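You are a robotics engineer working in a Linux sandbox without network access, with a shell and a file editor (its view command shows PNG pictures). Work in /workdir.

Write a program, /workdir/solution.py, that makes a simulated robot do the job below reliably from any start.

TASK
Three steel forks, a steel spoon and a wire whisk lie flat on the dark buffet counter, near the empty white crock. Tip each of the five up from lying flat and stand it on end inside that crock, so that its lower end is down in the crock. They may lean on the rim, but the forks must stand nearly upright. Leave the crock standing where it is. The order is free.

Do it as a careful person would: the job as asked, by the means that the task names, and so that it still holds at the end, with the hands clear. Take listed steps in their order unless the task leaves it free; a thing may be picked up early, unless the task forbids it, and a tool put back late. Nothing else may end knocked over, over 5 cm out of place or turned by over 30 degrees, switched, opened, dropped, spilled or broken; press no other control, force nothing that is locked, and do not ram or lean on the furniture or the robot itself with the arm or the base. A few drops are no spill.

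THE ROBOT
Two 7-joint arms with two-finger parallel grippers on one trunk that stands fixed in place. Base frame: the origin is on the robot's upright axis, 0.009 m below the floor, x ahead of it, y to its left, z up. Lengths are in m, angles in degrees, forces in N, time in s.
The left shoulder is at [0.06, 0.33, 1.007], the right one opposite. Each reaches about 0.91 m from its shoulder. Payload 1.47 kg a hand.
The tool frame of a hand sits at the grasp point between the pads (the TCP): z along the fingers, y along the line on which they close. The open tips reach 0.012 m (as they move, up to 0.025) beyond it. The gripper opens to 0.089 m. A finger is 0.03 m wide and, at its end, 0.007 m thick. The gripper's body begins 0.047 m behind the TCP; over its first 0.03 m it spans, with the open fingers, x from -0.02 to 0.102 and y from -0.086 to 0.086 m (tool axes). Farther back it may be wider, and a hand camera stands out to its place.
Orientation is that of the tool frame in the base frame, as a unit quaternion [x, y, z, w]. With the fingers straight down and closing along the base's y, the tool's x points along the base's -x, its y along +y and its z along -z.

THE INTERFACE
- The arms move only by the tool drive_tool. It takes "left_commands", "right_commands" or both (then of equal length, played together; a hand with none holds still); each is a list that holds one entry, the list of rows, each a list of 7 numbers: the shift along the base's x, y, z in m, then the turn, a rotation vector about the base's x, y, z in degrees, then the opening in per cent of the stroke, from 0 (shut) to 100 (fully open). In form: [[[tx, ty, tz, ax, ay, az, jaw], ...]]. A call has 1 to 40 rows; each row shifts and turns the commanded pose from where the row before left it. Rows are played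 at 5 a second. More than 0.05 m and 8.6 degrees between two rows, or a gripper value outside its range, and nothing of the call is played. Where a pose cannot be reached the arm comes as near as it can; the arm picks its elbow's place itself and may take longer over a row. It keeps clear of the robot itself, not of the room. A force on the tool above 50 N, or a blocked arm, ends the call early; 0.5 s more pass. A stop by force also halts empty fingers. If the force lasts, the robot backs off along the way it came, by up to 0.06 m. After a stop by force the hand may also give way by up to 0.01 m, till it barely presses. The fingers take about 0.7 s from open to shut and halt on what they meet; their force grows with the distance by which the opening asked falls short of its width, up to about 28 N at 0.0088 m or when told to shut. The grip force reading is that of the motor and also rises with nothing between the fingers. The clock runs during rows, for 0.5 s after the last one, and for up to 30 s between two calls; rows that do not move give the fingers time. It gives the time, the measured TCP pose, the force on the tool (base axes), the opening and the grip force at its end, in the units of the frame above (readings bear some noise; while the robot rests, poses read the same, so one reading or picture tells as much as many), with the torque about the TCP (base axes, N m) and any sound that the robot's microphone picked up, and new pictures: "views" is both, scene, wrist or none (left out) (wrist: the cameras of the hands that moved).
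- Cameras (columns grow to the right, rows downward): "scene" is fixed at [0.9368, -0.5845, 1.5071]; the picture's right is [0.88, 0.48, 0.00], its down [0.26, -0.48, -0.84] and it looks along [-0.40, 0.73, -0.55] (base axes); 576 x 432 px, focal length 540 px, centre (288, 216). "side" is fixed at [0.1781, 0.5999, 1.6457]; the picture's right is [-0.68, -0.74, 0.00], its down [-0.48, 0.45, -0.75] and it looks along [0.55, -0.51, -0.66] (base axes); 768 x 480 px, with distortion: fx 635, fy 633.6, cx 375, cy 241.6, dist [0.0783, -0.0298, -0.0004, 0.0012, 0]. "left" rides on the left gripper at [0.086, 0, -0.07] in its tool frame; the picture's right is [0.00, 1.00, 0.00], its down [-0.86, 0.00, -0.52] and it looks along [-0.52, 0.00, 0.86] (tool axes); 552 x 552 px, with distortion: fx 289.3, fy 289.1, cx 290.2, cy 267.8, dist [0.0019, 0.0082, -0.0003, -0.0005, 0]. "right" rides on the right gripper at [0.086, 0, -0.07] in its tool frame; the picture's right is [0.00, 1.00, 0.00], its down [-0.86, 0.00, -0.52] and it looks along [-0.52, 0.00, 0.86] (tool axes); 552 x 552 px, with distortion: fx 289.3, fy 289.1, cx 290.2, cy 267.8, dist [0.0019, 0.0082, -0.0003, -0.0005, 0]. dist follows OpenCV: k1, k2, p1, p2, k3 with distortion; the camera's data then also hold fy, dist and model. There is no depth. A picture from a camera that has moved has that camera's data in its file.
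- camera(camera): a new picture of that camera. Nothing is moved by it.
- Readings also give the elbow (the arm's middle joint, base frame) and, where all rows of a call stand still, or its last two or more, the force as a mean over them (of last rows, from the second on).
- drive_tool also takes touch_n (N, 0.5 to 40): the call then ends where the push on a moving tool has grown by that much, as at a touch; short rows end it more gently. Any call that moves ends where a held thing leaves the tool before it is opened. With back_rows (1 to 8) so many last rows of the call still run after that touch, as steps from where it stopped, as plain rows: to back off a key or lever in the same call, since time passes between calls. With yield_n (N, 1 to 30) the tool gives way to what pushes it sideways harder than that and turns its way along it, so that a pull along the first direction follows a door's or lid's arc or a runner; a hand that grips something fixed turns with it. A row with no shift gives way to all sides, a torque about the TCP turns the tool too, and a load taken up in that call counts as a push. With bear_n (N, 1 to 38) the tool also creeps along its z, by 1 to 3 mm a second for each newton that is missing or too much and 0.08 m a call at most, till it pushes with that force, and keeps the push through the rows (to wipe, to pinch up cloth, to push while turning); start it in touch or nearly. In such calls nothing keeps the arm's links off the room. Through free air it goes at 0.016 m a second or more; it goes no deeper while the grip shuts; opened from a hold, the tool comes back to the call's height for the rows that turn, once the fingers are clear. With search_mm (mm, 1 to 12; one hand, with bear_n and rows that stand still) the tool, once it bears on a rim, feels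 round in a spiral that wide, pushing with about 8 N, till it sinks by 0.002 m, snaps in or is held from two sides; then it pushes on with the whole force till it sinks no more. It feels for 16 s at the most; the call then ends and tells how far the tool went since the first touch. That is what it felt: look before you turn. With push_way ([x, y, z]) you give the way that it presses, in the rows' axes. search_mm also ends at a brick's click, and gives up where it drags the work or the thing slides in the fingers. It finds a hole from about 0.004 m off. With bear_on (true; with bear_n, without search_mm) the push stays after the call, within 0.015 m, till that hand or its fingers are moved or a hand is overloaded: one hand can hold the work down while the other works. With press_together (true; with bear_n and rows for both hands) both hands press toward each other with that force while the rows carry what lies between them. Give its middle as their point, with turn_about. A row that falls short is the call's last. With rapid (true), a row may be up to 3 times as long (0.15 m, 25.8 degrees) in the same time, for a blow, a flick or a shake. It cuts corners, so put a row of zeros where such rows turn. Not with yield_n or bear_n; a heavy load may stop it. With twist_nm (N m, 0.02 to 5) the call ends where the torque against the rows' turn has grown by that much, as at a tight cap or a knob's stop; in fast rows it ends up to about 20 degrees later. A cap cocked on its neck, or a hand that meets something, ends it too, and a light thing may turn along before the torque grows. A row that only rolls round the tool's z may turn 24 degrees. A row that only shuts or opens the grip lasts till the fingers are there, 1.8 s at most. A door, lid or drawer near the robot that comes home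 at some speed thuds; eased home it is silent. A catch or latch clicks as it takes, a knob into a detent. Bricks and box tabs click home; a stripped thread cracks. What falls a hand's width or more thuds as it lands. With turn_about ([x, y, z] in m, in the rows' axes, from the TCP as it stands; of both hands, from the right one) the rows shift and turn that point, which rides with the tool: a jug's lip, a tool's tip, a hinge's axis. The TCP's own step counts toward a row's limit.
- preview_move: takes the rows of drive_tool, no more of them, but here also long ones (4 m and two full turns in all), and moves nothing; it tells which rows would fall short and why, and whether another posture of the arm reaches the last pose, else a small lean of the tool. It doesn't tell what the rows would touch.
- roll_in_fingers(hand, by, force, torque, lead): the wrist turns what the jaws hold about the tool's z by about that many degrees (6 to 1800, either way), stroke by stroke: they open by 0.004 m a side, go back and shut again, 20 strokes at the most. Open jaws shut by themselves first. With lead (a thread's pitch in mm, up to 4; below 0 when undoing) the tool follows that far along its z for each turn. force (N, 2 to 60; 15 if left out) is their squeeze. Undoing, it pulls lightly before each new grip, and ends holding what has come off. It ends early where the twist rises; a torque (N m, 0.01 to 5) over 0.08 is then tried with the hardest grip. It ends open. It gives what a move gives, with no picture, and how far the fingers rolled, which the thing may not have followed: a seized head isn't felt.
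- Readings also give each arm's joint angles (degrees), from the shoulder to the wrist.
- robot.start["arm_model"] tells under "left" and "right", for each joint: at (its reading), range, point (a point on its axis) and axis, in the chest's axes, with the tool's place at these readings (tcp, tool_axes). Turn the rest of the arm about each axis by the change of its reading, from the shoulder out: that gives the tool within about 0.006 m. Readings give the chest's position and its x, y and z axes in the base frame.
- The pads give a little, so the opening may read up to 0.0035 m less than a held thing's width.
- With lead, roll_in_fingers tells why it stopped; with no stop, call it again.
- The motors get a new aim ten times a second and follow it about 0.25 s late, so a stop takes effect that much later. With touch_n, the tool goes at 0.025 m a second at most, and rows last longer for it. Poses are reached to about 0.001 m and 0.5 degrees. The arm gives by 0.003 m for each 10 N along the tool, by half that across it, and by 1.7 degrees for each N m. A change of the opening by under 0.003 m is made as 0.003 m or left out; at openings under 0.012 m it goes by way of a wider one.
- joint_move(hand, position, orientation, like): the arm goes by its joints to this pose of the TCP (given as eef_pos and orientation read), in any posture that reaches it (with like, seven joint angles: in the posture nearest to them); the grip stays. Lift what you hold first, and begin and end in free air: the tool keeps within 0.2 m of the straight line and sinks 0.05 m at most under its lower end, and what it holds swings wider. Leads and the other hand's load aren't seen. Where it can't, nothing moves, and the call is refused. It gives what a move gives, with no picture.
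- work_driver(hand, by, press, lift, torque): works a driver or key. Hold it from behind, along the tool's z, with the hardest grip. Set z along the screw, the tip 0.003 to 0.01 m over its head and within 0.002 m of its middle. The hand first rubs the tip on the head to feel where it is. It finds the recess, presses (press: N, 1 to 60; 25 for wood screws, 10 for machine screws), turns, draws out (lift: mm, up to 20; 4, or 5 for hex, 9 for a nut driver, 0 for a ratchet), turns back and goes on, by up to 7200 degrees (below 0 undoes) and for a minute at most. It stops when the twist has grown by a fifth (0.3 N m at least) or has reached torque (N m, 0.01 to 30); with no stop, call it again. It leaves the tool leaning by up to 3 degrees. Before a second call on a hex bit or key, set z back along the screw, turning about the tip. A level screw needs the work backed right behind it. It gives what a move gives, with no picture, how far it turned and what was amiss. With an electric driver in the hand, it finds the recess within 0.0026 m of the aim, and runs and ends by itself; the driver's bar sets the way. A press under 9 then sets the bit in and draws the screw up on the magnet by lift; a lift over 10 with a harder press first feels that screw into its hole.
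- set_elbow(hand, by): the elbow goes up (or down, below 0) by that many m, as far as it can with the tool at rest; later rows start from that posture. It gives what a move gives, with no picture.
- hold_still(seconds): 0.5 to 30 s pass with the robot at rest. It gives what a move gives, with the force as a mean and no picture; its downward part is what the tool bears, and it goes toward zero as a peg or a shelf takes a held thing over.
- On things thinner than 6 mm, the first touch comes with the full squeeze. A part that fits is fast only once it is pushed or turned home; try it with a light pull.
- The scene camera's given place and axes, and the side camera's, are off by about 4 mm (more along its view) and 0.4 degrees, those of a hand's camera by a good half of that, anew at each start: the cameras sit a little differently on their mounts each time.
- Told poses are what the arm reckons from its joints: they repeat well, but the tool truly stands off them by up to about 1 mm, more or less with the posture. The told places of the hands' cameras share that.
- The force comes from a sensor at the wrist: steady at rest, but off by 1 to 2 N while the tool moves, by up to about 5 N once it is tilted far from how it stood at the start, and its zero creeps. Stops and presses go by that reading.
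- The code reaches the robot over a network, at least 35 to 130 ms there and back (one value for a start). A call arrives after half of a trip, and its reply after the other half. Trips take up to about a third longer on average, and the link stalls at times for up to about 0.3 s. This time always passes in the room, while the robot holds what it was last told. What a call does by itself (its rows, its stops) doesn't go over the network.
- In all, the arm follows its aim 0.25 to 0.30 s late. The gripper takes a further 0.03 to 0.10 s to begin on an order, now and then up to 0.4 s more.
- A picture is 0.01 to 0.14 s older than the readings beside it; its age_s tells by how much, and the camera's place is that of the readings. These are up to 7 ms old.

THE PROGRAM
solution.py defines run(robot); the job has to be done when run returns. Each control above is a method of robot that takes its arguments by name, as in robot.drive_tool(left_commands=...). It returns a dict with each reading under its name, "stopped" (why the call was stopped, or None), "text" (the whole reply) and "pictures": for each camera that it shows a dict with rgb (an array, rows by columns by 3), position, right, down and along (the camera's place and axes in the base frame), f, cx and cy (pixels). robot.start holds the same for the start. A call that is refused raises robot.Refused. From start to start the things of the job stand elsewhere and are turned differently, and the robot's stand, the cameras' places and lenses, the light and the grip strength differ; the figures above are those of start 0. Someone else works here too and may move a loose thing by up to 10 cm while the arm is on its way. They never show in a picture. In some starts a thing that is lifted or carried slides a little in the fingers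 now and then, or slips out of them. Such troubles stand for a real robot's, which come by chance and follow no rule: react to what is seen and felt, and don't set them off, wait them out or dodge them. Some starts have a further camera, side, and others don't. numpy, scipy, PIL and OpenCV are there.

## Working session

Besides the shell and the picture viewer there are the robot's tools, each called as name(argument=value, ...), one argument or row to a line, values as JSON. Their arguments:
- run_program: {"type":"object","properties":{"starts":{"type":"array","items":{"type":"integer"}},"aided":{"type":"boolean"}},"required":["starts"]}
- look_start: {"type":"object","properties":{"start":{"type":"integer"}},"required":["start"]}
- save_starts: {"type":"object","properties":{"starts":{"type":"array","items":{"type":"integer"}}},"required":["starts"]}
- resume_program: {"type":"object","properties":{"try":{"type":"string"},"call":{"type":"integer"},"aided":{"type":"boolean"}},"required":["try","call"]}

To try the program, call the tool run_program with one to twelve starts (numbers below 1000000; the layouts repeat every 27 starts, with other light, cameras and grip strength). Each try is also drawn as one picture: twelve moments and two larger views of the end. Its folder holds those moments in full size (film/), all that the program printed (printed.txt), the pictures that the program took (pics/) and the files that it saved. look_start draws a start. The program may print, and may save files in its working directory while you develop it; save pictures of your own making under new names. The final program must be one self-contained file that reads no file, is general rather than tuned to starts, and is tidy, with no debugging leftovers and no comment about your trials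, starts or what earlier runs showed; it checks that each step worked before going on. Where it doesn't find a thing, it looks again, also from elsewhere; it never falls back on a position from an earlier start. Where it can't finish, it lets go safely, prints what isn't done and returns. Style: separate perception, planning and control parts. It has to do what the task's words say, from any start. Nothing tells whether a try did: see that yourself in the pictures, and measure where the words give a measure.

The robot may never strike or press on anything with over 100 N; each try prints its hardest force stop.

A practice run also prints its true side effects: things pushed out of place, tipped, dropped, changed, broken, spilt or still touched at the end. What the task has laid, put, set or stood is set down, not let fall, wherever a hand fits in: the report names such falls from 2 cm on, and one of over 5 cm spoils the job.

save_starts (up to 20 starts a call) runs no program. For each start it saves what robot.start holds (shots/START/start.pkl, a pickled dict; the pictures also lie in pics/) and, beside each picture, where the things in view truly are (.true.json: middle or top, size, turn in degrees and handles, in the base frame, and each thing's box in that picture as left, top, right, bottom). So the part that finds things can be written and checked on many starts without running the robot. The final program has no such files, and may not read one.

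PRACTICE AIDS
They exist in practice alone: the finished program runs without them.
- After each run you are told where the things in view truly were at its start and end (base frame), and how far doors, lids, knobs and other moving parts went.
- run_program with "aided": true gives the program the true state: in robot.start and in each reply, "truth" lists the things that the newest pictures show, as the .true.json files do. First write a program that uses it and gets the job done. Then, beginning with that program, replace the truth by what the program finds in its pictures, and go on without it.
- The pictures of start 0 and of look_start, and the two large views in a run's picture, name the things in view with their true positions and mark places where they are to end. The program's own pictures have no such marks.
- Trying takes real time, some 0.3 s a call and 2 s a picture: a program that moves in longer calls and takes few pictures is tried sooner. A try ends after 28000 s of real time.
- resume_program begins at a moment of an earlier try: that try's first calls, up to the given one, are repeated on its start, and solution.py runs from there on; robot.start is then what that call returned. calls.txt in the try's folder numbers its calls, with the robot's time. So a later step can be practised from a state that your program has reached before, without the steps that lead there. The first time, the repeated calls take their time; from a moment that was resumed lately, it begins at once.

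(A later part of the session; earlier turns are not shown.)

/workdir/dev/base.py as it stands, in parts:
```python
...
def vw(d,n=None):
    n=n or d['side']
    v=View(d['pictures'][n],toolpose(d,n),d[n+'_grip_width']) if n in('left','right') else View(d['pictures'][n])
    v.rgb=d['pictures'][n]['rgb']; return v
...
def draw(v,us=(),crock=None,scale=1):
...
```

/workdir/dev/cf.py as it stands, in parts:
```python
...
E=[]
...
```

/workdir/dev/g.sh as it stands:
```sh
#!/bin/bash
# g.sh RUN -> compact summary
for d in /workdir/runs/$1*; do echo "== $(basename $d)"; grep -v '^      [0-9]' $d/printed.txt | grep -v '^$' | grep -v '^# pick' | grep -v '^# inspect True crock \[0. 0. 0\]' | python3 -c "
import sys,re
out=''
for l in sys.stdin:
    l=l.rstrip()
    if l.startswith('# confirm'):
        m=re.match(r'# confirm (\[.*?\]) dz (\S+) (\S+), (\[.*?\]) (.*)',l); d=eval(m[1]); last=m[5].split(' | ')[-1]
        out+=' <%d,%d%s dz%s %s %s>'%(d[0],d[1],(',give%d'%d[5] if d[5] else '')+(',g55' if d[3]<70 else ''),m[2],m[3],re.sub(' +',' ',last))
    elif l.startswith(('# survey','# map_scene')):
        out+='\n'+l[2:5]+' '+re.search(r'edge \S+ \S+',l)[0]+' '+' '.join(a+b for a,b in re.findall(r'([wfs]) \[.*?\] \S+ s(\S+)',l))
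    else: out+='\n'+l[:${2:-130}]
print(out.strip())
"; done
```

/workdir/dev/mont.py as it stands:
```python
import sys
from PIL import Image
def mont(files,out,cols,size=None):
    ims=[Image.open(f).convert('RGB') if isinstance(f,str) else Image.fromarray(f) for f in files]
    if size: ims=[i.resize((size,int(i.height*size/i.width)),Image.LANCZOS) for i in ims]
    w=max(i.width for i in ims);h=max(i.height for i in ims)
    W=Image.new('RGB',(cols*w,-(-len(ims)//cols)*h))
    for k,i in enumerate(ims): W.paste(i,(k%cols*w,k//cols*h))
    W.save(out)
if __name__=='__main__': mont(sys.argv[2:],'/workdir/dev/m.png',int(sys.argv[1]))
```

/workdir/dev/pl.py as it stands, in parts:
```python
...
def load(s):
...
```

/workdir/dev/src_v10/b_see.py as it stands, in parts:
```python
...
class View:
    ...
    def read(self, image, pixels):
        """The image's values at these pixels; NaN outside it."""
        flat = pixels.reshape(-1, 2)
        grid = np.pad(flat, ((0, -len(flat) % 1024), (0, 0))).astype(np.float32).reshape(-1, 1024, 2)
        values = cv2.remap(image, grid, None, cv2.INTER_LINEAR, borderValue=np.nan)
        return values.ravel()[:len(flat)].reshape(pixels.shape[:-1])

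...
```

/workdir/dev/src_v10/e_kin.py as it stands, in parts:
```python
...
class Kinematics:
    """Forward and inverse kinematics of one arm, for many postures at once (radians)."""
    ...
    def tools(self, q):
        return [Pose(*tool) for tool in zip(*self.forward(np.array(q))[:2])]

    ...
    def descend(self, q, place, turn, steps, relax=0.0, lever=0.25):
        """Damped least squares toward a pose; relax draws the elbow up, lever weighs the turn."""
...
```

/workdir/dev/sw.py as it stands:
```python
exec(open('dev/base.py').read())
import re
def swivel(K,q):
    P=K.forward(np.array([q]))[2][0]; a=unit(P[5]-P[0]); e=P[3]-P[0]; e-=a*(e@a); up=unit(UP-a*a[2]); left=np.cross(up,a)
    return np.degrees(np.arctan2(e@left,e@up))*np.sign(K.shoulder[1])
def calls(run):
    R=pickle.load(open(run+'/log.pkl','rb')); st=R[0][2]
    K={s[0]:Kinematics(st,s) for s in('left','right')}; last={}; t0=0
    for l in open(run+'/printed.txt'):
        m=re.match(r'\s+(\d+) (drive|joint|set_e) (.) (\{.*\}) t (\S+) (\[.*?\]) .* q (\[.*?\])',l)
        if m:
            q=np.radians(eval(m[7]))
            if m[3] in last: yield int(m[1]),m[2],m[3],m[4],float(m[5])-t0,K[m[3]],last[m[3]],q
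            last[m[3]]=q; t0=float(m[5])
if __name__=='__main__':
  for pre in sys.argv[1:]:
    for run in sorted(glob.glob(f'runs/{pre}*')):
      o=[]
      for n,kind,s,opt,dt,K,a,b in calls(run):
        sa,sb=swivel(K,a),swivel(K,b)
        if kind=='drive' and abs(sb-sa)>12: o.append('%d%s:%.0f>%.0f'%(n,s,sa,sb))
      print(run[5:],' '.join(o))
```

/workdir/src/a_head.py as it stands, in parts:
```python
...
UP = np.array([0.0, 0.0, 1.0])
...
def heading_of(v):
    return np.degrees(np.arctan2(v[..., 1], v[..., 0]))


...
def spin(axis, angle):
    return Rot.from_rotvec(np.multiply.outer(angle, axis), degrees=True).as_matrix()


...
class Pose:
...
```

run_program(
  starts=[1136,1065,1067,1077,1068,1084],
  aided=true,
)

```text
start 1136: the program ran to its end; ended at 792 s after 375 calls; force stops 0; side effects: none; picture: runs/053_start1136/film.png
truly, at the start (base frame, m): fork middle [0.636, 0.09, 0.862], turned -3.0 degrees; fork middle [0.64, 0.16, 0.862], turned -3.0 degrees; fork middle [0.658, 0.259, 0.862], turned -133.0 degrees; spoon middle [0.706, -0.004, 0.862], turned 5.0 degrees; cutlery crock middle [0.82, 0.15, 0.923], turned -3.0 degrees; whisk middle [0.712, 0.406, 0.882], turned -17.0 degrees; serving tongs middle [0.575, -0.281, 0.898], turned -89.0 degrees; bread loaf middle [0.679, -0.205, 0.919], turned -90.0 degrees
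truly, at the end (base frame, m): fork middle [0.791, 0.12, 0.945], turned 37.0 degrees; fork middle [0.808, 0.19, 0.945], turned -64.0 degrees; fork middle [0.78, 0.159, 0.945], turned -14.0 degrees; spoon middle [0.843, 0.118, 0.943], turned 122.0 degrees; cutlery crock middle [0.82, 0.149, 0.923], turned -3.0 degrees; whisk middle [0.853, 0.181, 1.005], turned 29.0 degrees; serving tongs middle [0.575, -0.281, 0.898], turned -89.0 degrees; bread loaf middle [0.669, -0.381, 0.919], turned -90.0 degrees; bread loaf middle [0.679, -0.205, 0.919], turned -90.0 degrees; bread board middle [0.624, -0.29, 0.869], turned -89.0 degrees
truly, parts that move: milk jug lid turns from 0 (shut) to 85 (open) degrees: -0 at the start, -0 to -0 on the way, -0 at the end; cereal-side toaster cancel button slides from 0 (shut) to 2 (open) mm: -0 at the start, -0 to -0 on the way, -0 at the end; cereal-side toaster browning dial turns from 0 (shut) to 250 (open) degrees: 100 at the start, 100 to 100 on the way, 100 at the end; oat rings dispenser knob turns from 0 (shut) to 360 (open) degrees: -0 at the start, -0 to -0 on the way, -0 at the end; granola dispenser knob turns from 0 (shut) to 360 (open) degrees: -0 at the start, -0 to -0 on the way, -0 at the end; corn flakes dispenser knob turns from 0 (shut) to 360 (open) degrees: -0 at the start, -0 to -0 on the way, -0 at the end; cereal cabinet drawer slides from 0 (shut) to 400 (open) mm: 0 at the start, 0 to 0 on the way, 0 at the end; cereal-side toaster lever slides from 0 (shut) to 76 (open) mm: -0 at the start, -0 to -0 on the way, -0 at the end

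start 1065: the program ran to its end; ended at 466 s after 230 calls; force stops 0; side effects: none; picture: runs/053_start1065/film.png
truly, at the start (base frame, m): fork middle [0.639, 0.063, 0.859], turned 175.0 degrees; fork middle [0.649, 0.137, 0.859], turned -3.0 degrees; fork middle [0.652, 0.207, 0.859], turned -3.0 degrees; spoon middle [0.732, 0.007, 0.859], turned -5.0 degrees; cutlery crock middle [0.828, 0.129, 0.92], turned -3.0 degrees; whisk middle [0.715, 0.343, 0.879], turned 37.0 degrees; serving tongs middle [0.589, -0.305, 0.895], turned -89.0 degrees
truly, at the end (base frame, m): fork middle [0.815, 0.167, 0.941], turned -67.0 degrees; fork middle [0.795, 0.103, 0.942], turned 36.0 degrees; fork middle [0.789, 0.142, 0.942], turned -21.0 degrees; spoon middle [0.848, 0.098, 0.939], turned 123.0 degrees; cutlery crock middle [0.828, 0.129, 0.92], turned -3.0 degrees; whisk middle [0.86, 0.157, 1.002], turned 19.0 degrees; serving tongs middle [0.589, -0.305, 0.895], turned -89.0 degrees; bread loaf middle [0.684, -0.403, 0.916], turned -90.0 degrees; bread loaf middle [0.692, -0.227, 0.916], turned -90.0 degrees; butter portion middle [0.907, -0.525, 1.199], turned -93.0 degrees; bread board middle [0.638, -0.313, 0.866], turned -89.0 degrees
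truly, parts that move: milk jug lid turns from 0 (shut) to 85 (open) degrees: -0 at the start, -0 to -0 on the way, -0 at the end; cereal cabinet drawer slides from 0 (shut) to 400 (open) mm: 75.9 at the start, 75.9 to 75.9 on the way, 75.9 at the end; cereal-side toaster cancel button slides from 0 (shut) to 2 (open) mm: -0 at the start, -0 to -0 on the way, -0 at the end; cereal-side toaster browning dial turns from 0 (shut) to 250 (open) degrees: 100 at the start, 100 to 100 on the way, 100 at the end; granola dispenser knob turns from 0 (shut) to 360 (open) degrees: -0 at the start, -0 to -0 on the way, -0 at the end; oat rings dispenser knob turns from 0 (shut) to 360 (open) degrees: -0 at the start, -0 to -0 on the way, -0 at the end; corn flakes dispenser knob turns from 0 (shut) to 360 (open) degrees: -0 at the start, -0 to -0 on the way, -0 at the end; cereal-side toaster lever slides from 0 (shut) to 76 (open) mm: -0 at the start, -0 to -0 on the way, -0 at the end

start 1067: the program ran to its end; ended at 516 s after 252 calls; force stops 0; side effects: none; picture: runs/053_start1067/film.png
truly, at the start (base frame, m): fork middle [0.549, -0.459, 0.856], turned -50.0 degrees; fork middle [0.58, -0.333, 0.855], turned -51.0 degrees; fork middle [0.635, -0.289, 0.855], turned -51.0 degrees; spoon middle [0.432, -0.46, 0.856], turned -24.0 degrees; cutlery crock middle [0.693, -0.474, 0.916], turned -51.0 degrees; whisk middle [0.801, -0.262, 0.875], turned -24.0 degrees
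truly, at the end (base frame, m): fork middle [0.652, -0.467, 0.938], turned 0.0 degrees; fork middle [0.656, -0.459, 0.938], turned 26.0 degrees; fork middle [0.661, -0.498, 0.938], turned 11.0 degrees; spoon middle [0.717, -0.49, 0.929], turned -134.0 degrees; cutlery crock middle [0.693, -0.474, 0.916], turned -51.0 degrees; whisk middle [0.696, -0.433, 0.979], turned 120.0 degrees; apple middle [1.037, 0.08, 1.07], turned -77.0 degrees
truly, parts that move: milk jug lid turns from 0 (shut) to 85 (open) degrees: -0 at the start, -0 to -0 on the way, -0 at the end; cereal-side toaster cancel button slides from 0 (shut) to 2 (open) mm: -0 at the start, -0 to -0 on the way, -0 at the end; cereal-side toaster browning dial turns from 0 (shut) to 250 (open) degrees: 100 at the start, 100 to 100 on the way, 100 at the end; granola dispenser knob turns from 0 (shut) to 360 (open) degrees: -0 at the start, -0 to -0 on the way, -0 at the end; oat rings dispenser knob turns from 0 (shut) to 360 (open) degrees: -0 at the start, -0 to -0 on the way, -0 at the end; cereal cabinet drawer slides from 0 (shut) to 400 (open) mm: 0 at the start, 0 to 0 on the way, 0 at the end; cereal-side toaster lever slides from 0 (shut) to 76 (open) mm: -0 at the start, -0 to -0 on the way, -0 at the end; corn flakes dispenser knob turns from 0 (shut) to 360 (open) degrees: -0 at the start, -0 to -0 on the way, -0 at the end

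start 1077: the program ran to its end; ended at 457 s after 231 calls; force stops 0; side effects: none; picture: runs/053_start1077/film.png
truly, at the start (base frame, m): fork middle [0.714, 0.12, 0.86], turned -2.0 degrees; fork middle [0.628, 0.213, 0.86], turned -4.0 degrees; fork middle [0.658, 0.293, 0.86], turned 152.0 degrees; spoon middle [0.686, 0.051, 0.86], turned 7.0 degrees; cutlery crock middle [0.807, 0.2, 0.921], turned -4.0 degrees; whisk middle [0.701, 0.428, 0.88], turned 0.0 degrees
truly, at the end (base frame, m): fork middle [0.793, 0.241, 0.943], turned -58.0 degrees; fork middle [0.779, 0.17, 0.943], turned 40.0 degrees; fork middle [0.767, 0.209, 0.942], turned -20.0 degrees; spoon middle [0.832, 0.172, 0.941], turned 120.0 degrees; cutlery crock middle [0.807, 0.2, 0.921], turned -4.0 degrees; whisk middle [0.838, 0.227, 1.004], turned 13.0 degrees; bread loaf middle [0.65, -0.328, 0.917], turned -91.0 degrees; serving tongs middle [0.557, -0.228, 0.896], turned -90.0 degrees; bread loaf middle [0.662, -0.153, 0.917], turned -91.0 degrees; bread board middle [0.606, -0.237, 0.867], turned -90.0 degrees; cereal-side toaster browning dial middle [0.782, -0.189, 0.891], turned to 100.0 degrees (shut 0.0, open 250.0)
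truly, parts that move: cereal-side toaster browning dial turns from 0 (shut) to 250 (open) degrees: 100 at the start, 100 to 100 on the way, 100 at the end; milk jug lid turns from 0 (shut) to 85 (open) degrees: -0 at the start, -0 to -0 on the way, -0 at the end; cereal cabinet drawer slides from 0 (shut) to 400 (open) mm: 53.8 at the start, 53.8 to 53.8 on the way, 53.8 at the end; cereal-side toaster cancel button slides from 0 (shut) to 2 (open) mm: -0 at the start, -0 to -0 on the way, -0 at the end; oat rings dispenser knob turns from 0 (shut) to 360 (open) degrees: -0 at the start, -0 to -0 on the way, -0 at the end; granola dispenser knob turns from 0 (shut) to 360 (open) degrees: -0 at the start, -0 to -0 on the way, -0 at the end; corn flakes dispenser knob turns from 0 (shut) to 360 (open) degrees: -0 at the start, -0 to -0 on the way, -0 at the end; cereal-side toaster lever slides from 0 (shut) to 76 (open) mm: -0 at the start, -0 to -0 on the way, -0 at the end

start 1068: the program ran to its end; ended at 454 s after 232 calls; force stops 0; side effects: none; picture: runs/053_start1068/film.png
truly, at the start (base frame, m): fork middle [0.649, 0.203, 0.863], turned 12.0 degrees; fork middle [0.576, 0.29, 0.863], turned 6.0 degrees; fork middle [0.569, 0.36, 0.863], turned 6.0 degrees; spoon middle [0.59, 0.131, 0.863], turned 6.0 degrees; cutlery crock middle [0.755, 0.309, 0.924], turned 6.0 degrees; whisk middle [0.623, 0.518, 0.883], turned 32.0 degrees; serving tongs middle [0.582, -0.156, 0.9], turned -80.0 degrees
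truly, at the end (base frame, m): fork middle [0.734, 0.346, 0.946], turned -55.0 degrees; fork middle [0.73, 0.275, 0.946], turned 48.0 degrees; fork middle [0.714, 0.31, 0.946], turned -13.0 degrees; spoon middle [0.786, 0.28, 0.945], turned 121.0 degrees; cutlery crock middle [0.755, 0.308, 0.924], turned 7.0 degrees; whisk middle [0.782, 0.339, 1.006], turned 23.0 degrees; butter portion middle [0.929, -0.326, 1.203], turned -85.0 degrees; bread loaf middle [0.69, -0.239, 0.921], turned -81.0 degrees; serving tongs middle [0.582, -0.156, 0.9], turned -80.0 degrees; bread loaf middle [0.672, -0.064, 0.921], turned -81.0 degrees; peanut butter portion middle [0.938, -0.387, 1.204], turned -83.0 degrees; bread board middle [0.632, -0.156, 0.871], turned -80.0 degrees; butter portion middle [0.991, -0.322, 1.203], turned -87.0 degrees; cream cheese portion middle [0.942, -0.446, 1.206], turned -85.0 degrees; butter portion middle [0.954, -0.323, 1.053], turned -87.0 degrees; peanut butter portion middle [0.997, -0.381, 1.204], turned -82.0 degrees
truly, parts that move: milk jug lid turns from 0 (shut) to 85 (open) degrees: -0 at the start, -0 to -0 on the way, -0 at the end; cereal-side toaster cancel button slides from 0 (shut) to 2 (open) mm: -0 at the start, -0 to -0 on the way, -0 at the end; cereal-side toaster browning dial turns from 0 (shut) to 250 (open) degrees: 100 at the start, 100 to 100 on the way, 100 at the end; oat rings dispenser knob turns from 0 (shut) to 360 (open) degrees: -0 at the start, -0 to -0 on the way, -0 at the end; granola dispenser knob turns from 0 (shut) to 360 (open) degrees: -0 at the start, -0 to -0 on the way, -0 at the end; corn flakes dispenser knob turns from 0 (shut) to 360 (open) degrees: -0 at the start, -0 to -0 on the way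, -0 at the end; cereal cabinet drawer slides from 0 (shut) to 400 (open) mm: 0 at the start, 0 to 0 on the way, 0 at the end; cereal-side toaster lever slides from 0 (shut) to 76 (open) mm: -0 at the start, -0 to -0 on the way, -0 at the end

start 1084: the program ran to its end; ended at 546 s after 265 calls; force stops 0; side effects: none; picture: runs/053_start1084/film.png
truly, at the start (base frame, m): fork middle [0.553, -0.325, 0.866], turned 38.0 degrees; fork middle [0.651, -0.214, 0.866], turned -39.0 degrees; fork middle [0.695, -0.16, 0.866], turned -39.0 degrees; spoon middle [0.647, -0.417, 0.867], turned 146.0 degrees; cutlery crock middle [0.791, -0.328, 0.927], turned -39.0 degrees; whisk middle [0.807, -0.125, 0.886], turned -48.0 degrees
truly, at the end (base frame, m): fork middle [0.765, -0.294, 0.949], turned -52.0 degrees; fork middle [0.748, -0.331, 0.95], turned -15.0 degrees; fork middle [0.765, -0.361, 0.95], turned 19.0 degrees; spoon middle [0.818, -0.356, 0.947], turned 153.0 degrees; cutlery crock middle [0.791, -0.328, 0.927], turned -39.0 degrees; whisk middle [0.82, -0.292, 1.007], turned 28.0 degrees; bread loaf middle [0.47, -0.533, 0.924], turned -126.0 degrees; serving tongs middle [0.341, -0.534, 0.903], turned -125.0 degrees; apple middle [1.011, 0.286, 1.081], turned -65.0 degrees
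truly, parts that move: chafing dish heat dial turns from 0 (shut) to 120 (open) degrees: 0 at the start, 0 to 0 on the way, 0 at the end; chafing dish lid turns from 0 (shut) to 68 (open) degrees: -0 at the start, -0 to -0 on the way, -0 at the end; milk jug lid turns from 0 (shut) to 85 (open) degrees: -0 at the start, -0 to -0 on the way, -0 at the end; cereal-side toaster cancel button slides from 0 (shut) to 2 (open) mm: -0 at the start, -0 to -0 on the way, -0 at the end; cereal-side toaster browning dial turns from 0 (shut) to 250 (open) degrees: 100 at the start, 100 to 100 on the way, 100 at the end; granola dispenser knob turns from 0 (shut) to 360 (open) degrees: -0 at the start, -0 to -0 on the way, -0 at the end; oat rings dispenser knob turns from 0 (shut) to 360 (open) degrees: -0 at the start, -0 to -0 on the way, -0 at the end; cereal cabinet drawer slides from 0 (shut) to 400 (open) mm: 0 at the start, 0 to 0 on the way, 0 at the end
```

```bash
cd /workdir && export OMP_NUM_THREADS=1 OPENBLAS_NUM_THREADS=1 && dev/g.sh 053 110 | grep -v '^# inspect' | cut -c1-330; python3 -c "
import pickle; print(pickle.load(open('runs/053_start1136/pv.pkl','rb')))"
cat > dev/ik.py <<'E'
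exec(open('dev/sw.py').read().split("if __name__")[0])
def moves(pre):
    for run in sorted(glob.glob(f'runs/{pre}*')):
        st=pickle.load(open(run+'/log.pkl','rb'))[0][2]; K={s:Kinematics(st,s) for s in('left','right')}
        for s in K: K[s].low,K[s].high=np.radians(np.array(st['arm_model'][s]['range']).T)
        for n,side,k,a,b,stopped,dt in pickle.load(open(run+'/rows.pkl','rb')):
            rows=np.array(k[side+'_commands'][0])
            if a is None or not rows[:,:6].any() or 'bear_n' in k: continue
            if stopped: rows=rows[:int(re.search(r'row (\d+)',stopped)[1])] if 'row ' in stopped else rows
            yield run[-4:],n,K[side],rows,np.radians(a['_joint angles']),np.radians(b['_joint angles']),dt,stopped
def follow(K,q,rows,lever=0.25):
    q=np.array([q]); t=K.tools(q)[0]; out=[]
    for r in rows:
        for _ in range(2):
            t=Pose(t.place+r[:3]/2,Rot.from_rotvec(r[3:6]/2,degrees=True).as_matrix()@t.turn)
            q,e=K.descend(q,t.place,t.turn,2,lever=lever); out.append(q[0])
    return np.array(out)
if __name__=='__main__':
    M=list(moves(sys.argv[1])); pickle.dump([(m[0],m[1],m[2].__dict__)+m[3:] for m in M],open('/tmp/M.pkl','wb')); E=[]
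    for run,n,K,rows,a,b,dt,stp in M:
        p=follow(K,a,rows)[-1]; s=[swivel(K,x) for x in(a,b,p)]; E.append([s[1]-s[0],s[1]-s[2]])
        if abs(s[1]-s[0])>20 or abs(s[2]-s[1])>12: print(run,n,len(rows),'%.1f'%dt,'S'*bool(stp),np.round(s),*[np.degrees(x).round().astype(int).tolist() for x in(a,b,p)])
    print(len(E),np.std(E,0))
E
python3 dev/ik.py 053
```

```text
== 053_start1065
sur edge 0.25 -3 w0.73 s0.88 f0.82 f0.81 f0.77
Looking again: the spoon did not come up with the fingers
sur edge 0.25 -3 w0.72 f0.83 f0.82 f0.77 s0.69 <-45,-40 dz-1 0.89 s[ 0 0 -1] t80> <45,0 dz2 0.61 w[-2 -8 -4] t81> <125,-50 dz-0 0.87 f[ 0 2 -1] t101> <-180,0 dz-1 0.73 f[-1 -1 -2] t99> <-125,50 dz1 0.85 f[ 3 0 -2] t99>
All five stand in the crock
== 053_start1067
sur edge 0.247 -52 w0.79 f0.86 f0.85 s0.81 f0.80 <-45,-40 dz-1 0.91 s[-2 2 -1] t84> <45,-40 dz-10 0.65 w[ -6 -20 5] t105> <180,10 dz-2 0.86 f[ 2 -2 0] t99> <-136,20 dz-0 0.9 f[ 2 -3 0] t100>
Looking again: the fork is no longer where it was
sur edge 0.247 -52 f0.88 <174,40,give33 dz-1 0.6 f[2 1 0] t100>
All five stand in the crock
== 053_start1068
sur edge 0.248 6 w0.67 s0.83 f0.81 f0.80 f0.74 <-45,-40 dz-1 0.91 s[-4 2 -2] t85>
Looking again: the fork is no longer where it was
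sur edge 0.248 6 f0.86 f0.82 f0.75 <125,-50 dz-2 0.8 f[ 0 -1 -1] t98> <-180,-10 dz-2 0.91 f[ 1 -1 -1] t100> <-125,50 dz0 0.81 f[ 2 0 -1] t100>
All five stand in the crock
== 053_start1077
sur edge 0.25 -4 w0.72 s0.90 f0.88 f0.87 f0.74 <-45,-40 dz-2 0.9 s[-1 1 -3] t81>
Looking again: the fork is no longer where it was
sur edge 0.25 -4 f0.86 <-125,50 dz-2 0.7 f[ 1 3 -3] t99>
All five stand in the crock
== 053_start1084
sur edge 0.25 -38 w0.75 f0.87 f0.84 s0.80 f0.79
Looking again: the spoon is no longer where it was
sur edge 0.25 -38 w0.75 f0.84 f0.83 s0.82 f0.80
Looking again: the spoon did not come up with the fingers
sur edge 0.25 -38 w0.74 f0.89 f0.87 f0.82 s0.82 <-45,-40 dz0 0.9 s[-2 1 -1] t81> <45,-40 dz-3 0.6 w[ -7 -12 -1] t89> <125,-50 dz1 0.75 f[ 1 0 -1] t98> <-180,-10 dz1 0.78 f[ 0 0 -2] t98> <-136,20 dz2 0.81 f[-2 3 -2] t98>
All five stand in the crock
== 053_start1136
sur edge 0.25 -4 w0.68 f0.89 s0.88 f0.86 f0.79 <-45,-40 dz-2 0.91 s[ 0 -2 -1] t82>
Looking again: the whisk is no longer where it was
sur edge 0.25 -4 w0.67 f0.90 f0.86 f0.80
Looking again: the fingers came down on something
sur edge 0.25 -4 w0.67 f0.88 f0.86 f0.83
Looking again: the fingers came down on something
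sur edge 0.25 -4 w0.69 f0.85 f0.83 f0.82
Looking again: the fingers came down on something
sur edge 0.25 -4 w0.67 f0.90 f0.87 f0.80
Looking again: the fingers came down on something
sur edge 0.25 -4 w0.65 f0.88 f0.85 f0.83
sur edge 0.25 -4 w0.73 f0.89 f0.86 f0.80
# LEANT ['the left forearm leant on something, up to 35 N']
Looking again: stopped in row 17 (left hand): the arm was blocked (forearm on something outside); the commande
sur edge 0.25 -4 w0.73 f0.89 f0.86 f0.80
# LEANT ['the left forearm leant on something, up to 51 N']
# LEANT ['the left forearm leant on something, up to 50 N']
Looking again: the arm fell short
sur edge 0.25 -4 w0.66 f0.88 f0.86 f0.83 <45,-40 dz2 0.62 w[ -3 -12 -2] t89> <125,-50 dz-2 0.76 f[ 1 -2 -1] t100> <-180,0 dz-2 0.89 f[ 3 0 -1] t100> <-125,50 dz-2 0.84 f[ 2 1 -1] t99>
All five stand in the crock
{'stopped': None, 'text': 'every row is in reach', 'every row is in reach': '', 'truth': [{'name': 'fork', 'centre': [0.636, 0.09, 0.862], 'size': [0.17, 0.023, 0.013], 'yaw': -3.0, 'tilt': 0, 'foot_top_z': [0.855, 0.869]}, {'name': 'fork', 'centre': [0.64, 0.16, 0.862], 'size': [0.17, 0.023, 0.013], 'yaw': -3.0, 'tilt': 0, 'foot_top_z': [0.855, 0.869]}, {'name': 'fork', 'centre': [0.658, 0.259, 0.862], 'size': [0.17, 0.023, 0.013], 'yaw': -133.0, 'tilt': 0, 'foot_top_z': [0.855, 0.869]}, {'name': 'spoon', 'centre': [0.706, -0.004, 0.862], 'size': [0.165, 0.036, 0.014], 'yaw': 5.0, 'tilt': 0, 'foot_top_z': [0.855, 0.869]}, {'name': 'cutlery crock', 'centre': [0.82, 0.15, 0.923], 'size': [0.112, 0.107, 0.135], 'yaw': -3.0, 'tilt': 0, 'foot_top_z': [0.855, 0.991]}, {'name': 'whisk', 'centre': [0.712, 0.406, 0.882], 'size': [0.289, 0.056, 0.053], 'yaw': -17.0, 'tilt': 0, 'foot_top_z': [0.855, 0.909], 'handles': [[0.635, 0.427, 0.87]]}, {'name': 'granola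 dispenser knob', 'centre': [0.962, 0.111, 1.055], 'handles': [[0.954, 0.112, 1.055]], 'moves': 'turns', 'axis': [1.0, -0.06, 0.0], 'pivot': [1.028, 0.108, 1.055], 'now': -0.0, 'shut_open': [0.0, 360.0]}, {'name': 'oat rings dispenser knob', 'centre': [0.973, 0.301, 1.055], 'handles': [[0.965, 0.302, 1.055]], 'moves': 'turns', 'axis': [1.0, -0.06, 0.0], 'pivot': [1.039, 0.297, 1.055], 'now': -0.0, 'shut_open': [0.0, 360.0]}, {'name': 'bread loaf', 'centre': [0.679, -0.205, 0.919], 'size': [0.165, 0.089, 0.072], 'yaw': -90.0, 'tilt': 0, 'foot_top_z': [0.883, 0.955]}, {'name': 'cereal-side toaster cancel button', 'centre': [0.806, -0.18, 0.893], 'handles': [[0.804, -0.18, 0.893]], 'moves': 'slides', 'axis': [1.0, -0.06, 0.0], 'now': -0.0, 'shut_open': [0.0, 0.002]}, {'name': 'granola dispenser', 'centre': [1.003, 0.109, 1.11], 'size': [0.17, 0.25, 0.51], 'yaw': -93.0, 'tilt': 0, 'foot_top_z': [0.855, 1.365]}, {'name': 'serving tongs', 'centre': [0.575, -0.281, 0.898], 'size': [0.236, 0.041, 0.03], 'yaw': -89.0, 'tilt': 0, 'foot_top_z': [0.883, 0.913], 'handles': [[0.562, -0.254, 0.898]]}, {'name': 'cereal cabinet drawer', 'centre': [0.797, 0.179, 0.715], 'handles': [[0.575, 0.192, 0.74]], 'moves': 'slides', 'axis': [-1.0, 0.06, 0.0], 'now': 0.0, 'shut_open': [0.0, 0.4]}, {'name': 'bread loaf', 'centre': [0.669, -0.381, 0.919], 'size': [0.165, 0.089, 0.072], 'yaw': -90.0, 'tilt': 0, 'foot_top_z': [0.883, 0.955]}, {'name': 'bread board', 'centre': [0.624, -0.29, 0.869], 'size': [0.36, 0.22, 0.028], 'yaw': -89.0, 'tilt': 0, 'foot_top_z': [0.855, 0.883]}, {'name': 'cereal-side toaster browning dial', 'centre': [0.799, -0.24, 0.893], 'handles': [[0.798, -0.24, 0.893]], 'moves': 'turns', 'axis': [1.0, -0.06, 0.0], 'pivot': [0.805, -0.24, 0.893], 'now': 100.0, 'shut_open': [0.0,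 250.0]}]}
1065 121 28 6.6  [25.  1.  1.] [-6, 36, 43, 81, -25, 72, -145] [11, 2, 16, 132, -58, 18, 76] [10, 2, 18, 132, -57, 19, 75]
1067 37 10 2.9  [ -2. -28. -29.] [-21, -14, 7, 137, 2, 57, 37] [-19, -45, 36, 169, -28, 33, 86] [-19, -46, 36, 169, -28, 32, 86]
1067 46 29 6.6  [-29.   0.  -0.] [-24, -43, 42, 171, -30, 27, 92] [1, 11, 0, 100, -40, 64, -116] [1, 11, 0, 100, -40, 63, -115]
1067 87 16 4.2  [ -6. -51. -52.] [5, 57, -7, 50, 17, 58, 23] [57, 59, -65, 79, -40, 42, 105] [57, 59, -65, 79, -40, 42, 104]
1068 91 12 3.2  [-5. 15. 16.] [-15, -11, 23, 130, -59, 16, 74] [-11, 30, 30, 85, -16, 69, 34] [-11, 30, 31, 85, -16, 69, 34]
1068 182 13 3.2  [ 10. -27. -26.] [-47, 12, 52, 123, 20, -1, 147] [-64, -26, 56, 127, 72, 32, 116] [-63, -26, 56, 127, 71, 32, 116]
1084 90 31 7.1  [ 10. -11. -11.] [-25, 29, 20, 84, 9, 98, -147] [-7, -24, 26, 154, -54, 34, 101] [-7, -24, 26, 154, -55, 33, 101]
1084 138 14 3.7  [-11. -51. -51.] [18, 53, -13, 57, 15, 53, 47] [65, 57, -65, 81, -44, 37, 105] [66, 57, -66, 81, -43, 36, 105]
1084 166 28 6.3  [-6. 27. 27.] [-17, -8, 42, 144, -63, 38, 113] [2, 45, 36, 53, -63, 96, -109] [1, 44, 37, 54, -63, 96, -108]
1136 183 17 5.5 S [ 0. 53. 59.] [-3, 52, 0, 54, 6, 65, -35] [-70, 58, 71, 114, -65, -18, -2] [-71, 65, 72, 106, -92, -15, 22]
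1136 208 17 4.5 S [-0. 56. 53.] [-3, 53, 0, 53, 7, 66, -36] [-71, 61, 72, 112, -73, -16, 4] [-68, 60, 67, 104, -93, -20, 27]
671 [6.05461671 0.62886823]
```

```bash
cd /workdir && grep -v '^\s*$' runs/053_start1136/printed.txt > /tmp/p.txt; grep -B4 'came down on something' /tmp/p.txt | cut -c1-190; grep -n '# survey\|# pick w\|# slide' /tmp/p.txt | cut -c1-120; grep '> .*wh' /tmp/p.txt | head -4 | cut -c1-250; grep -B3 LEANT /tmp/p.txt | cut -c1-190
```

```text
      77 drive l {} t 166.0 [0.7914, 0.4977, 0.947] F [-1.5, -3.5, 2.2] w 0.0616 q [-6, 54, -8, 45, -7, 68, -13]  
      78 drive l {'views': 'wrist'} t 166.9 [0.7912, 0.4986, 0.9466] F [-1.2, -2.7, 2.2] w 0.0616 q [-5, 54, -9, 46, -7, 67, -13]  
      79 drive l {'touch_n': 3} t 168.2 [0.7877, 0.5, 0.9441] F [0.1, -0.1, 0.8] w 0.062 q [-5, 52, -9, 48, -7, 66, -13]  stopped in row 2 (left hand): the force on the tool changed by as mu
      80 drive l {} t 169.5 [0.7881, 0.4989, 0.9844] F [0.1, -1.2, 0.9] w 0.062 q [-6, 55, -8, 37, -6, 74, -14]  
Looking again: the fingers came down on something
--
      96 drive l {} t 206.6 [0.7877, 0.4975, 0.9468] F [0.4, -0.2, 0.5] w 0.062 q [-4, 52, -12, 49, -4, 66, -14]  
      97 drive l {'views': 'wrist'} t 207.4 [0.7876, 0.4977, 0.9463] F [0.3, -0.4, 0.7] w 0.062 q [-4, 52, -12, 49, -4, 66, -14]  
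      98 drive l {'touch_n': 3} t 209.1 [0.784, 0.4993, 0.9356] F [0.0, -0.4, 0.5] w 0.062 q [-4, 51, -12, 52, -4, 64, -14]  stopped in row 3 (left hand): the force on the tool changed by as
      99 drive l {} t 210.4 [0.7843, 0.4994, 0.9746] F [0.1, -0.4, 0.5] w 0.062 q [-4, 53, -12, 43, -3, 72, -15]  
Looking again: the fingers came down on something
--
      115 drive l {} t 248.1 [0.7906, 0.4989, 0.9459] F [0.0, -0.9, 1.5] w 0.062 q [-6, 54, -7, 45, -8, 68, -13]  
      116 drive l {'views': 'wrist'} t 248.9 [0.7904, 0.4992, 0.946] F [0.4, -0.2, 0.8] w 0.062 q [-6, 54, -7, 45, -8, 68, -13]  
      117 drive l {'touch_n': 3} t 250.7 [0.7841, 0.5001, 0.9348] F [0.5, -0.2, 0.6] w 0.062 q [-6, 51, -7, 52, -8, 64, -12]  stopped in row 3 (left hand): the force on the tool changed by a
      118 drive l {} t 252.1 [0.7842, 0.4996, 0.9744] F [0.4, -0.3, 0.6] w 0.062 q [-6, 52, -7, 43, -8, 71, -14]  
Looking again: the fingers came down on something
--
      134 drive l {} t 289.3 [0.7905, 0.5006, 0.9456] F [-1.5, -2.2, 1.4] w 0.0616 q [-6, 54, -8, 45, -7, 68, -13]  
      135 drive l {'views': 'wrist'} t 290.2 [0.7906, 0.5008, 0.9455] F [0.0, -1.7, 0.7] w 0.0616 q [-6, 54, -8, 46, -7, 67, -13]  
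      136 drive l {'touch_n': 3} t 291.9 [0.7864, 0.4998, 0.9348] F [-0.7, -0.9, 2.1] w 0.062 q [-5, 52, -8, 51, -7, 64, -12]  stopped in row 3 (left hand): the force on the tool changed by 
      137 drive l {} t 293.2 [0.7857, 0.5006, 0.9729] F [0.7, 0.0, 0.7] w 0.062 q [-6, 53, -8, 42, -6, 71, -14]  
Looking again: the fingers came down on something
21:# survey crock [0.8237 0.1492 0.8552] edge 0.25 -4 w [0.717, 0.406, 0.855] -16 s0.68 | f [0.639, 0.089, 0.855] -3 s0.
97:# survey crock [0.8237 0.1492 0.8563] edge 0.25 -4 w [0.753, 0.504, 0.856] -4 s0.67 | f [0.639, 0.089, 0.856] -3 s0.9
117:# survey crock [0.8237 0.1492 0.8563] edge 0.25 -4 w [0.749, 0.504, 0.856] -4 s0.67 | f [0.644, 0.159, 0.856] -3 s0.
137:# survey crock [0.8237 0.1492 0.8563] edge 0.25 -4 w [0.752, 0.504, 0.856] -4 s0.69 | f [0.639, 0.089, 0.856] -3 s0.
157:# survey crock [0.8237 0.1492 0.8563] edge 0.25 -4 w [0.752, 0.505, 0.856] -3 s0.67 | f [0.639, 0.089, 0.856] -3 s0.
177:# survey crock [0.8237 0.1492 0.8563] edge 0.25 -4 w [0.749, 0.504, 0.856] -4 s0.65 | f [0.644, 0.159, 0.856] -3 s0.
189:# pick w [0.743, 0.507, 0.856] -4 s0.65 aim - st -0.080 w 0.0208 [-2 -4  6] t5
207:# survey crock [0.8237 0.1492 0.8563] edge 0.25 -4 w [0.754, 0.368, 0.856] -30 s0.73 | f [0.639, 0.089, 0.856] -3 s0
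216:# pick w [0.752, 0.369, 0.856] -30 s0.73 aim - st 0.040 w 0.0445 [ 3 -4  2] t2
241:# survey crock [0.8237 0.1492 0.8563] edge 0.25 -4 w [0.754, 0.369, 0.856] -30 s0.73 | f [0.639, 0.089, 0.856] -3 s0
250:# pick w [0.752, 0.369, 0.856] -30 s0.73 aim - st 0.040 w 0.0439 [ 2 -2  2] t2
275:# survey crock [0.8237 0.1492 0.8563] edge 0.25 -4 w [0.761, 0.387, 0.856] -31 s0.66 | f [0.644, 0.159, 0.856] -3 s0
284:# pick w [0.756, 0.388, 0.856] -29 s0.66 aim - st 0.040 w 0.0432 [-1 -2  2] t1
      0      > fo [0.658, 0.259, 0.862] y-133 t0; cu [0.82, 0.15, 0.923] y-3 t0; wh [0.712, 0.406, 0.882] y-17 t0; fo [0.64, 0.16, 0.862] y-3 t0; sp [0.706, -0.004, 0.862] y5 t0; fo [0.636, 0.09, 0.862] y-3 t0
      0      > wh [0.743, 0.506, 0.882] y-4 t1
      0      > wh [0.743, 0.505, 0.882] y-4 t0
      0      > wh [0.743, 0.51, 0.882] y-6 t5
# pick w [0.752, 0.369, 0.856] -30 s0.73 aim - st 0.040 w 0.0445 [ 3 -4  2] t2
      0      > wh [0.75, 0.372, 0.885] y-31 t1
      183 drive l {} t 395.3 [0.7179, 0.3047, 1.0472] F [-0.3, -0.7, -0.2] w 0.0445 q [-70, 58, 71, 114, -65, -18, -2]  stopped in row 17 (left hand): the arm was blocked (forearm on somethi
# LEANT ['the left forearm leant on something, up to 35 N']
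--
      0      > wh [0.751, 0.371, 0.885] y-31 t2
# pick w [0.752, 0.369, 0.856] -30 s0.73 aim - st 0.040 w 0.0439 [ 2 -2  2] t2
      208 drive l {} t 450.4 [0.7172, 0.3127, 1.0465] F [-2.1, -6.4, -0.3] w 0.0439 q [-71, 61, 72, 112, -73, -16, 4]  stopped in row 17 (left hand): the arm was blocked (forearm on somethin
# LEANT ['the left forearm leant on something, up to 51 N']
      0      > wh [0.71, 0.321, 1.006] y-41 t72
      0      > wh [0.713, 0.329, 1.005] y-43 t71
      210 drive l {} t 454.9 [0.7904, 0.3677, 0.9129] F [0.4, 0.2, 0.2] w 0.0436 q [-26, 64, 56, 47, -47, 77, -20]  
# LEANT ['the left forearm leant on something, up to 50 N']
```

```bash
cd /workdir && export OMP_NUM_THREADS=1 OPENBLAS_NUM_THREADS=1 && ls runs/053_start1136/film && cat > /tmp/t.py <<'E'
exec(open('dev/base.py').read())
R=pickle.load(open('runs/053_start1136/log.pkl','rb'))
P={n:d for k,n,d in R if k=='pic'}; print([n for n in P if n<100])
seen=set()
for n,d in P.items():
    for t in d['truth']:
        if t['name'] not in seen and t['centre'][1]>0.45: seen.add(t['name']); print({k:v for k,v in t.items() if k in('name','centre','size','yaw','handles','foot_top_z')})
ims=[draw(vw(P[n]),[],None) for n in (2,8,78)]+[cv2.resize(cv2.imread(f)[:,54:586,::-1],(552,552)) for f in sorted(glob.glob('runs/053_start1136/film/*'))[4:7]]
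mont(ims,'dev/m.png',3,460)
E
python3 /tmp/t.py
```

```text
00_0s.png
01_27s.png
02_68s.png
03_100s.png
04_130s.png
05_169s.png
06_243s.png
07_305s.png
08_399s.png
09_493s.png
10_647s.png
11_792s.png
[2, 4, 6, 8, 10, 12, 14, 15, 17, 19, 24, 39, 48, 58, 60, 63, 67, 69, 71, 73, 74, 78, 86, 88, 90, 92, 93, 97]
{'name': 'milk jug lid', 'centre': [0.817, 0.62, 1.077], 'handles': [[0.834, 0.61, 1.101]]}
{'name': 'apple', 'centre': [0.64, 0.776, 1.077], 'size': [0.074, 0.073, 0.068], 'yaw': -29.0, 'foot_top_z': [1.04, 1.113]}
{'name': 'insulated milk jug', 'centre': [0.793, 0.636, 0.961], 'size': [0.217, 0.152, 0.211], 'yaw': 147.0, 'foot_top_z': [0.855, 1.066]}
{'name': 'orange', 'centre': [0.597, 0.854, 1.075]}
{'name': 'corn flakes dispenser knob', 'centre': [0.984, 0.491, 1.055], 'handles': [[0.976, 0.491, 1.055]]}
{'name': 'whisk', 'centre': [0.743, 0.505, 0.882], 'size': [0.289, 0.056, 0.053], 'yaw': -4.0, 'foot_top_z': [0.855, 0.909], 'handles': [[0.663, 0.509, 0.87]]}
{'name': 'corn flakes dispenser', 'centre': [1.025, 0.488, 1.11], 'size': [0.17, 0.25, 0.51], 'yaw': -93.0, 'foot_top_z': [0.855, 1.365]}
{'name': 'footed fruit bowl', 'centre': [0.69, 0.848, 0.992], 'size': [0.38, 0.361, 0.273], 'yaw': -3.0, 'foot_top_z': [0.855, 1.128]}
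```

View /workdir/dev/m.png

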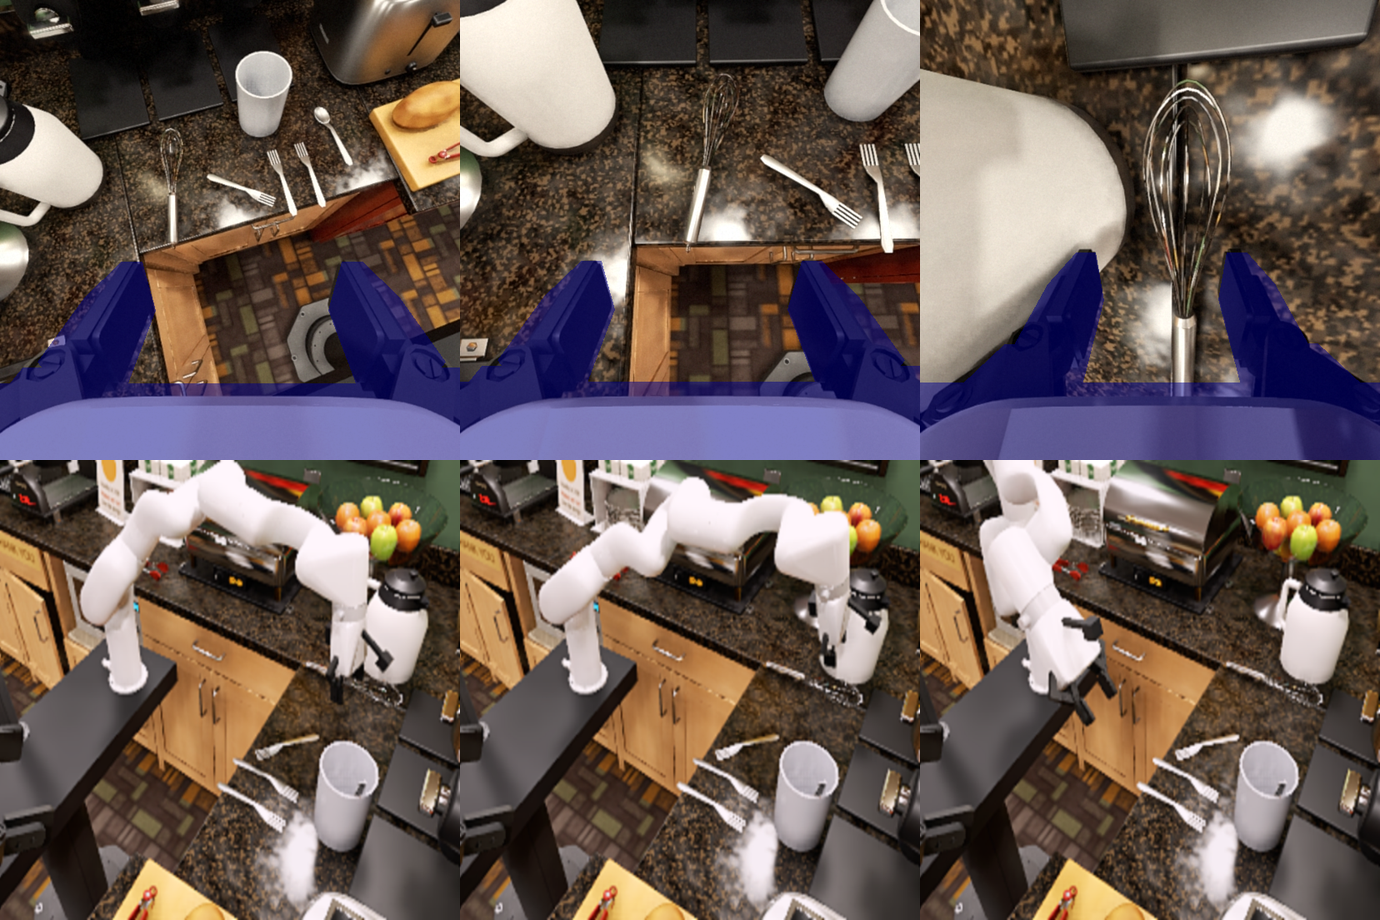

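```bash
cd /workdir && export OMP_NUM_THREADS=1 OPENBLAS_NUM_THREADS=1 && ls shots/2 shots/2/pics | head -20; cat > /tmp/t.py <<'E'
exec(open('dev/base.py').read())
import json
out={}
for run in sorted(glob.glob('runs/0[345]*')):
    try: R=pickle.load(open(run+'/log.pkl','rb'))
    except Exception: continue
    L=int(run.split('start')[1])%27
    for k,n,d in R:
        if k in('pic','start'):
            for t in d.get('truth',[]):
                o=out.setdefault(L,{})
                if t['name'] not in o or ('size' in t and 'size' not in o[t['name']]): o[t['name']]=t
for L in range(27):
    o=out.setdefault(L,{})
    for f in glob.glob(f'shots/{L}/pics/*.true.json'):
        J=json.load(open(f)); J=J if isinstance(J,list) else next(v for v in J.values() if isinstance(v,list))
        for t in J:
            if t['name'] not in o or ('size' in t and 'size' not in o[t['name']]): o[t['name']]=t
    c=np.array(o['cutlery crock']['centre'])-[0,0,0.0675]; k=[t for n,t in o.items() if 'dispenser knob' in n and 'axis' in t]
    if not k: continue
    T=spin(UP,heading_of(np.array(k[0]['axis'])))
    f=lambda p:np.round(100*(np.array(p)-c)@T,1).tolist()
    print(L,'sh',f([0.06,0.33,1.007])[:2],'jug',f(o['milk jug lid']['centre'])[:2] if 'milk jug lid' in o else None,*[(n[8:],f(t['centre']),t.get('size'),[f(h) for h in t.get('handles',[])][:1]) for n,t in o.items() if 'chafing' in n and 'dial' not in n])
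E
python3 /tmp/t.py | cut -c1-220
```

```text
shots/2:
pics
start.pkl

shots/2/pics:
000_left.json
000_left.png
000_left.true.json
000_right.json
000_right.png
000_right.true.json
000_scene.json
000_scene.png
000_scene.true.json
000_side.json
000_side.png
000_side.true.json
0 sh [-83.4, 22.2] jug [-2.8, 46.9]
1 sh [-78.0, 19.8] jug [-2.8, 46.9]
2 sh [-76.9, 13.4] jug [-3.1, 47.0]
4 sh [-98.2, 5.3] jug [-2.9, 47.0] ('dish lid', [-61.0, 68.5, 21.7], None, [[-61.0, 48.9, 20.2]])
5 sh [-74.4, 22.2] jug [-0.2, 51.7]
6 sh [-76.2, 15.5] jug [-1.1, 49.4]
7 sh [-73.0, 7.1] jug [-2.8, 47.0]
8 sh [-100.3, 6.6] jug [-2.9, 46.9] ('dish lid', [-60.9, 68.5, 21.6], None, [[-60.9, 48.8, 20.2]])
9 sh [-72.7, 14.3] jug [-3.0, 46.9]
10 sh [-73.3, 20.1] jug [-1.9, 51.7]
12 sh [-77.7, 16.2] jug [-3.0, 46.9]
14 sh [-102.3, 1.3] jug [-2.9, 47.1]
15 sh [-68.9, 9.1] jug [-3.0, 46.9]
19 sh [-68.1, 19.3] jug [-2.9, 47.0]
21 sh [-76.9, 16.7] jug [-2.9, 47.0]
24 sh [-75.4, 7.8] jug [-2.9, 46.9]
25 sh [-71.6, 16.2] jug [-2.9, 47.1]
26 sh [-75.1, 13.7] jug [-3.0, 46.9]
```

```bash
cd /workdir && cat dev/st.py; ls dev
```

```text
# stress test of the planner with disturbed layouts, routes included
exec(open('dev/pl.py').read().split("if __name__")[0])
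def way(P,q,poses,balls,like=None):
    poses=[p for p in poses if P.roomy(carried(balls,p))] or poses[:1]
    for p in poses:
        g=P.posture_for([p],*((q,) if like is None else (like,SAME_POSTURE)))
        w=None if g is None else next(P.routes(q,g,balls),None)
        if w is not None: P.q3=max(P.q3,np.abs(w[:,2]).max()); return g
    raise KeyError
def at(P,q,p): return P.arm.descend(q[None],p.place,p.turn,20)[0][0]
def sim2(P):
    sc=P.scene; q=P.arm.postures(sc.counter.place+0.22*UP,tool_turn(P.outward,45))[0]; out=[]; fails=0
    for step in range(20):
        if not sc.lying or fails>2: break
        t=time.time(); P.variety=2*fails; s=P.next_step(q); P.q3=0
        if not s: out.append('NONE:'+''.join(u.shape.name[0] for u in sc.lying)); fails+=1; continue
        u,g,laid=s.utensil,s.grasp,s.laid; what='aim'
        try:
            q=way(P,q,[g.tool.moved(HOVER*UP)],hand_balls(g.opening),g.posture); sc.lying.remove(u)
            q1=at(P,q,g.tool.moved((0.004 if g.by_wires else 0.03)*UP))
            if s.action=='slide':
                u.pose=u.pose.moved(laid.tool.place-g.tool.place); sc.lying.append(u); out.append('drag'); q=laid.posture
            elif laid:
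                what='lay'; q=way(P,q1,[laid.tool.moved(0.03*UP)],laid.balls(),laid.posture); q=at(P,q,laid.tool.moved(HOVER*UP))
                u.pose=laid.tool@laid.held.pose; sc.lying.append(u); out.append(u.shape.name[0])
            else:
                I=P.insertion(g,q1); what='tip'
                q1=way(P,q1,P.tipping_poses(g,heading_of(I.way_in[0].turn[:,2])),g.balls(),I.posture); what='over'
                q1=way(P,q1,I.way_in[:1],g.balls(),I.posture); sc.standing.append(I.standing); q=at(P,q1,I.way_out[-1]); what='peer'
                for l in(0.07,-0.07): q=way(P,q,P.peering_poses(l),hand_balls(0.088))
                out.append(f'C{np.degrees(np.arcsin(g.tool.turn[2,1])):.0f}' if g.by_wires else u.shape.name[0].upper())
                if I.cost>9: out[-1]+=f'[{I.cost:.0f}]'
            fails=0
        except KeyError:
            out.append('NOWAY:'+u.shape.name[0]+what); fails+=1
            if u not in sc.lying and what!='peer': sc.lying.append(u)
        if P.q3>0.8: out[-1]+=f'<q3 {np.degrees(P.q3):.0f}>'
        if time.time()-t>12: out[-1]+=f'({time.time()-t:.0f}s)'
    return out
def disturbed(s):
    P=load(s%27); R=np.random.default_rng(s); sc=P.scene; txt=''
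    if s>=27:
      for u in [sc.lying[1],sc.lying[R.choice([0,2,3,4])]]:
        old=u.pose
        for _ in range(100):
            u.pose=Pose(old.place+R.uniform(0.04,0.1)*level(R.uniform(0,360)),spin(UP,R.uniform(-180,180) if s%2 else R.uniform(-15,15))@old.turn)
            b=utensil_balls(u)
            if sc.counter.inverse()(u.pose.place)[0]>0.035 and P.around(u).gap(b,False)>0.012 and sc.room(b)>0 and ((b[:,:3]-sc.crock)@sc.counter.turn)[:,0].max()<0.07: break
        else: u.pose=old
        txt+=f"{u.shape.name[0]}{np.round(100*sc.counter.inverse()(u.pose.place)[:2]).astype(int)}{wrap(heading_of(u.pose.turn[:,0])-P.outward):.0f} "
    return P,txt
if __name__=='__main__':
    for s in map(int,sys.argv[1:]):
        P,txt=disturbed(s); print(s,txt,*sim2(P),flush=True)
b.sh
base.py
cam.py
ce.py
ce2.py
ce3.py
ce4.py
ce5.py
ce6.py
cf.py
cr.py
crop.py
crop2.py
d1.py
d2.py
d3.py
e.py
e1.py
e2.py
e3.py
e4.py
e5.py
e6.py
ed.py
el.py
ev1.py
ev2.py
f.sh
final_v10.py
fw.py
fw2.py
fw3.py
fw4.py
g.sh
h.py
ik.py
j1.py
kin.py
l.sh
lib0.py
m.png
m1.png
m2.png
mont.py
o1.txt
o2.txt
p.sh
p0.py
p1.py
pl.py
prof.py
r.sh
rp.py
sh.py
src_v1
src_v10
src_v2
src_v3
src_v4
src_v5
src_v6
src_v7
src_v8
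src_v9
st.py
summ.py
sw.py
t1.py
t10.py
t11.py
t12.py
t13.py
t14.py
t15.py
t16.py
t17.py
t18.py
t19.py
t2.py
t20.py
t21.py
t22.py
t23.py
t24.py
t3.py
t4.py
t5.py
t6.py
t7.py
t8.py
t9.py
v1.py
v2.py
v3.py
v4.py
vl.py
wi.py
z_drop.py
z_log.py
z_rel.py
z_resume.py
z_t22.py
```

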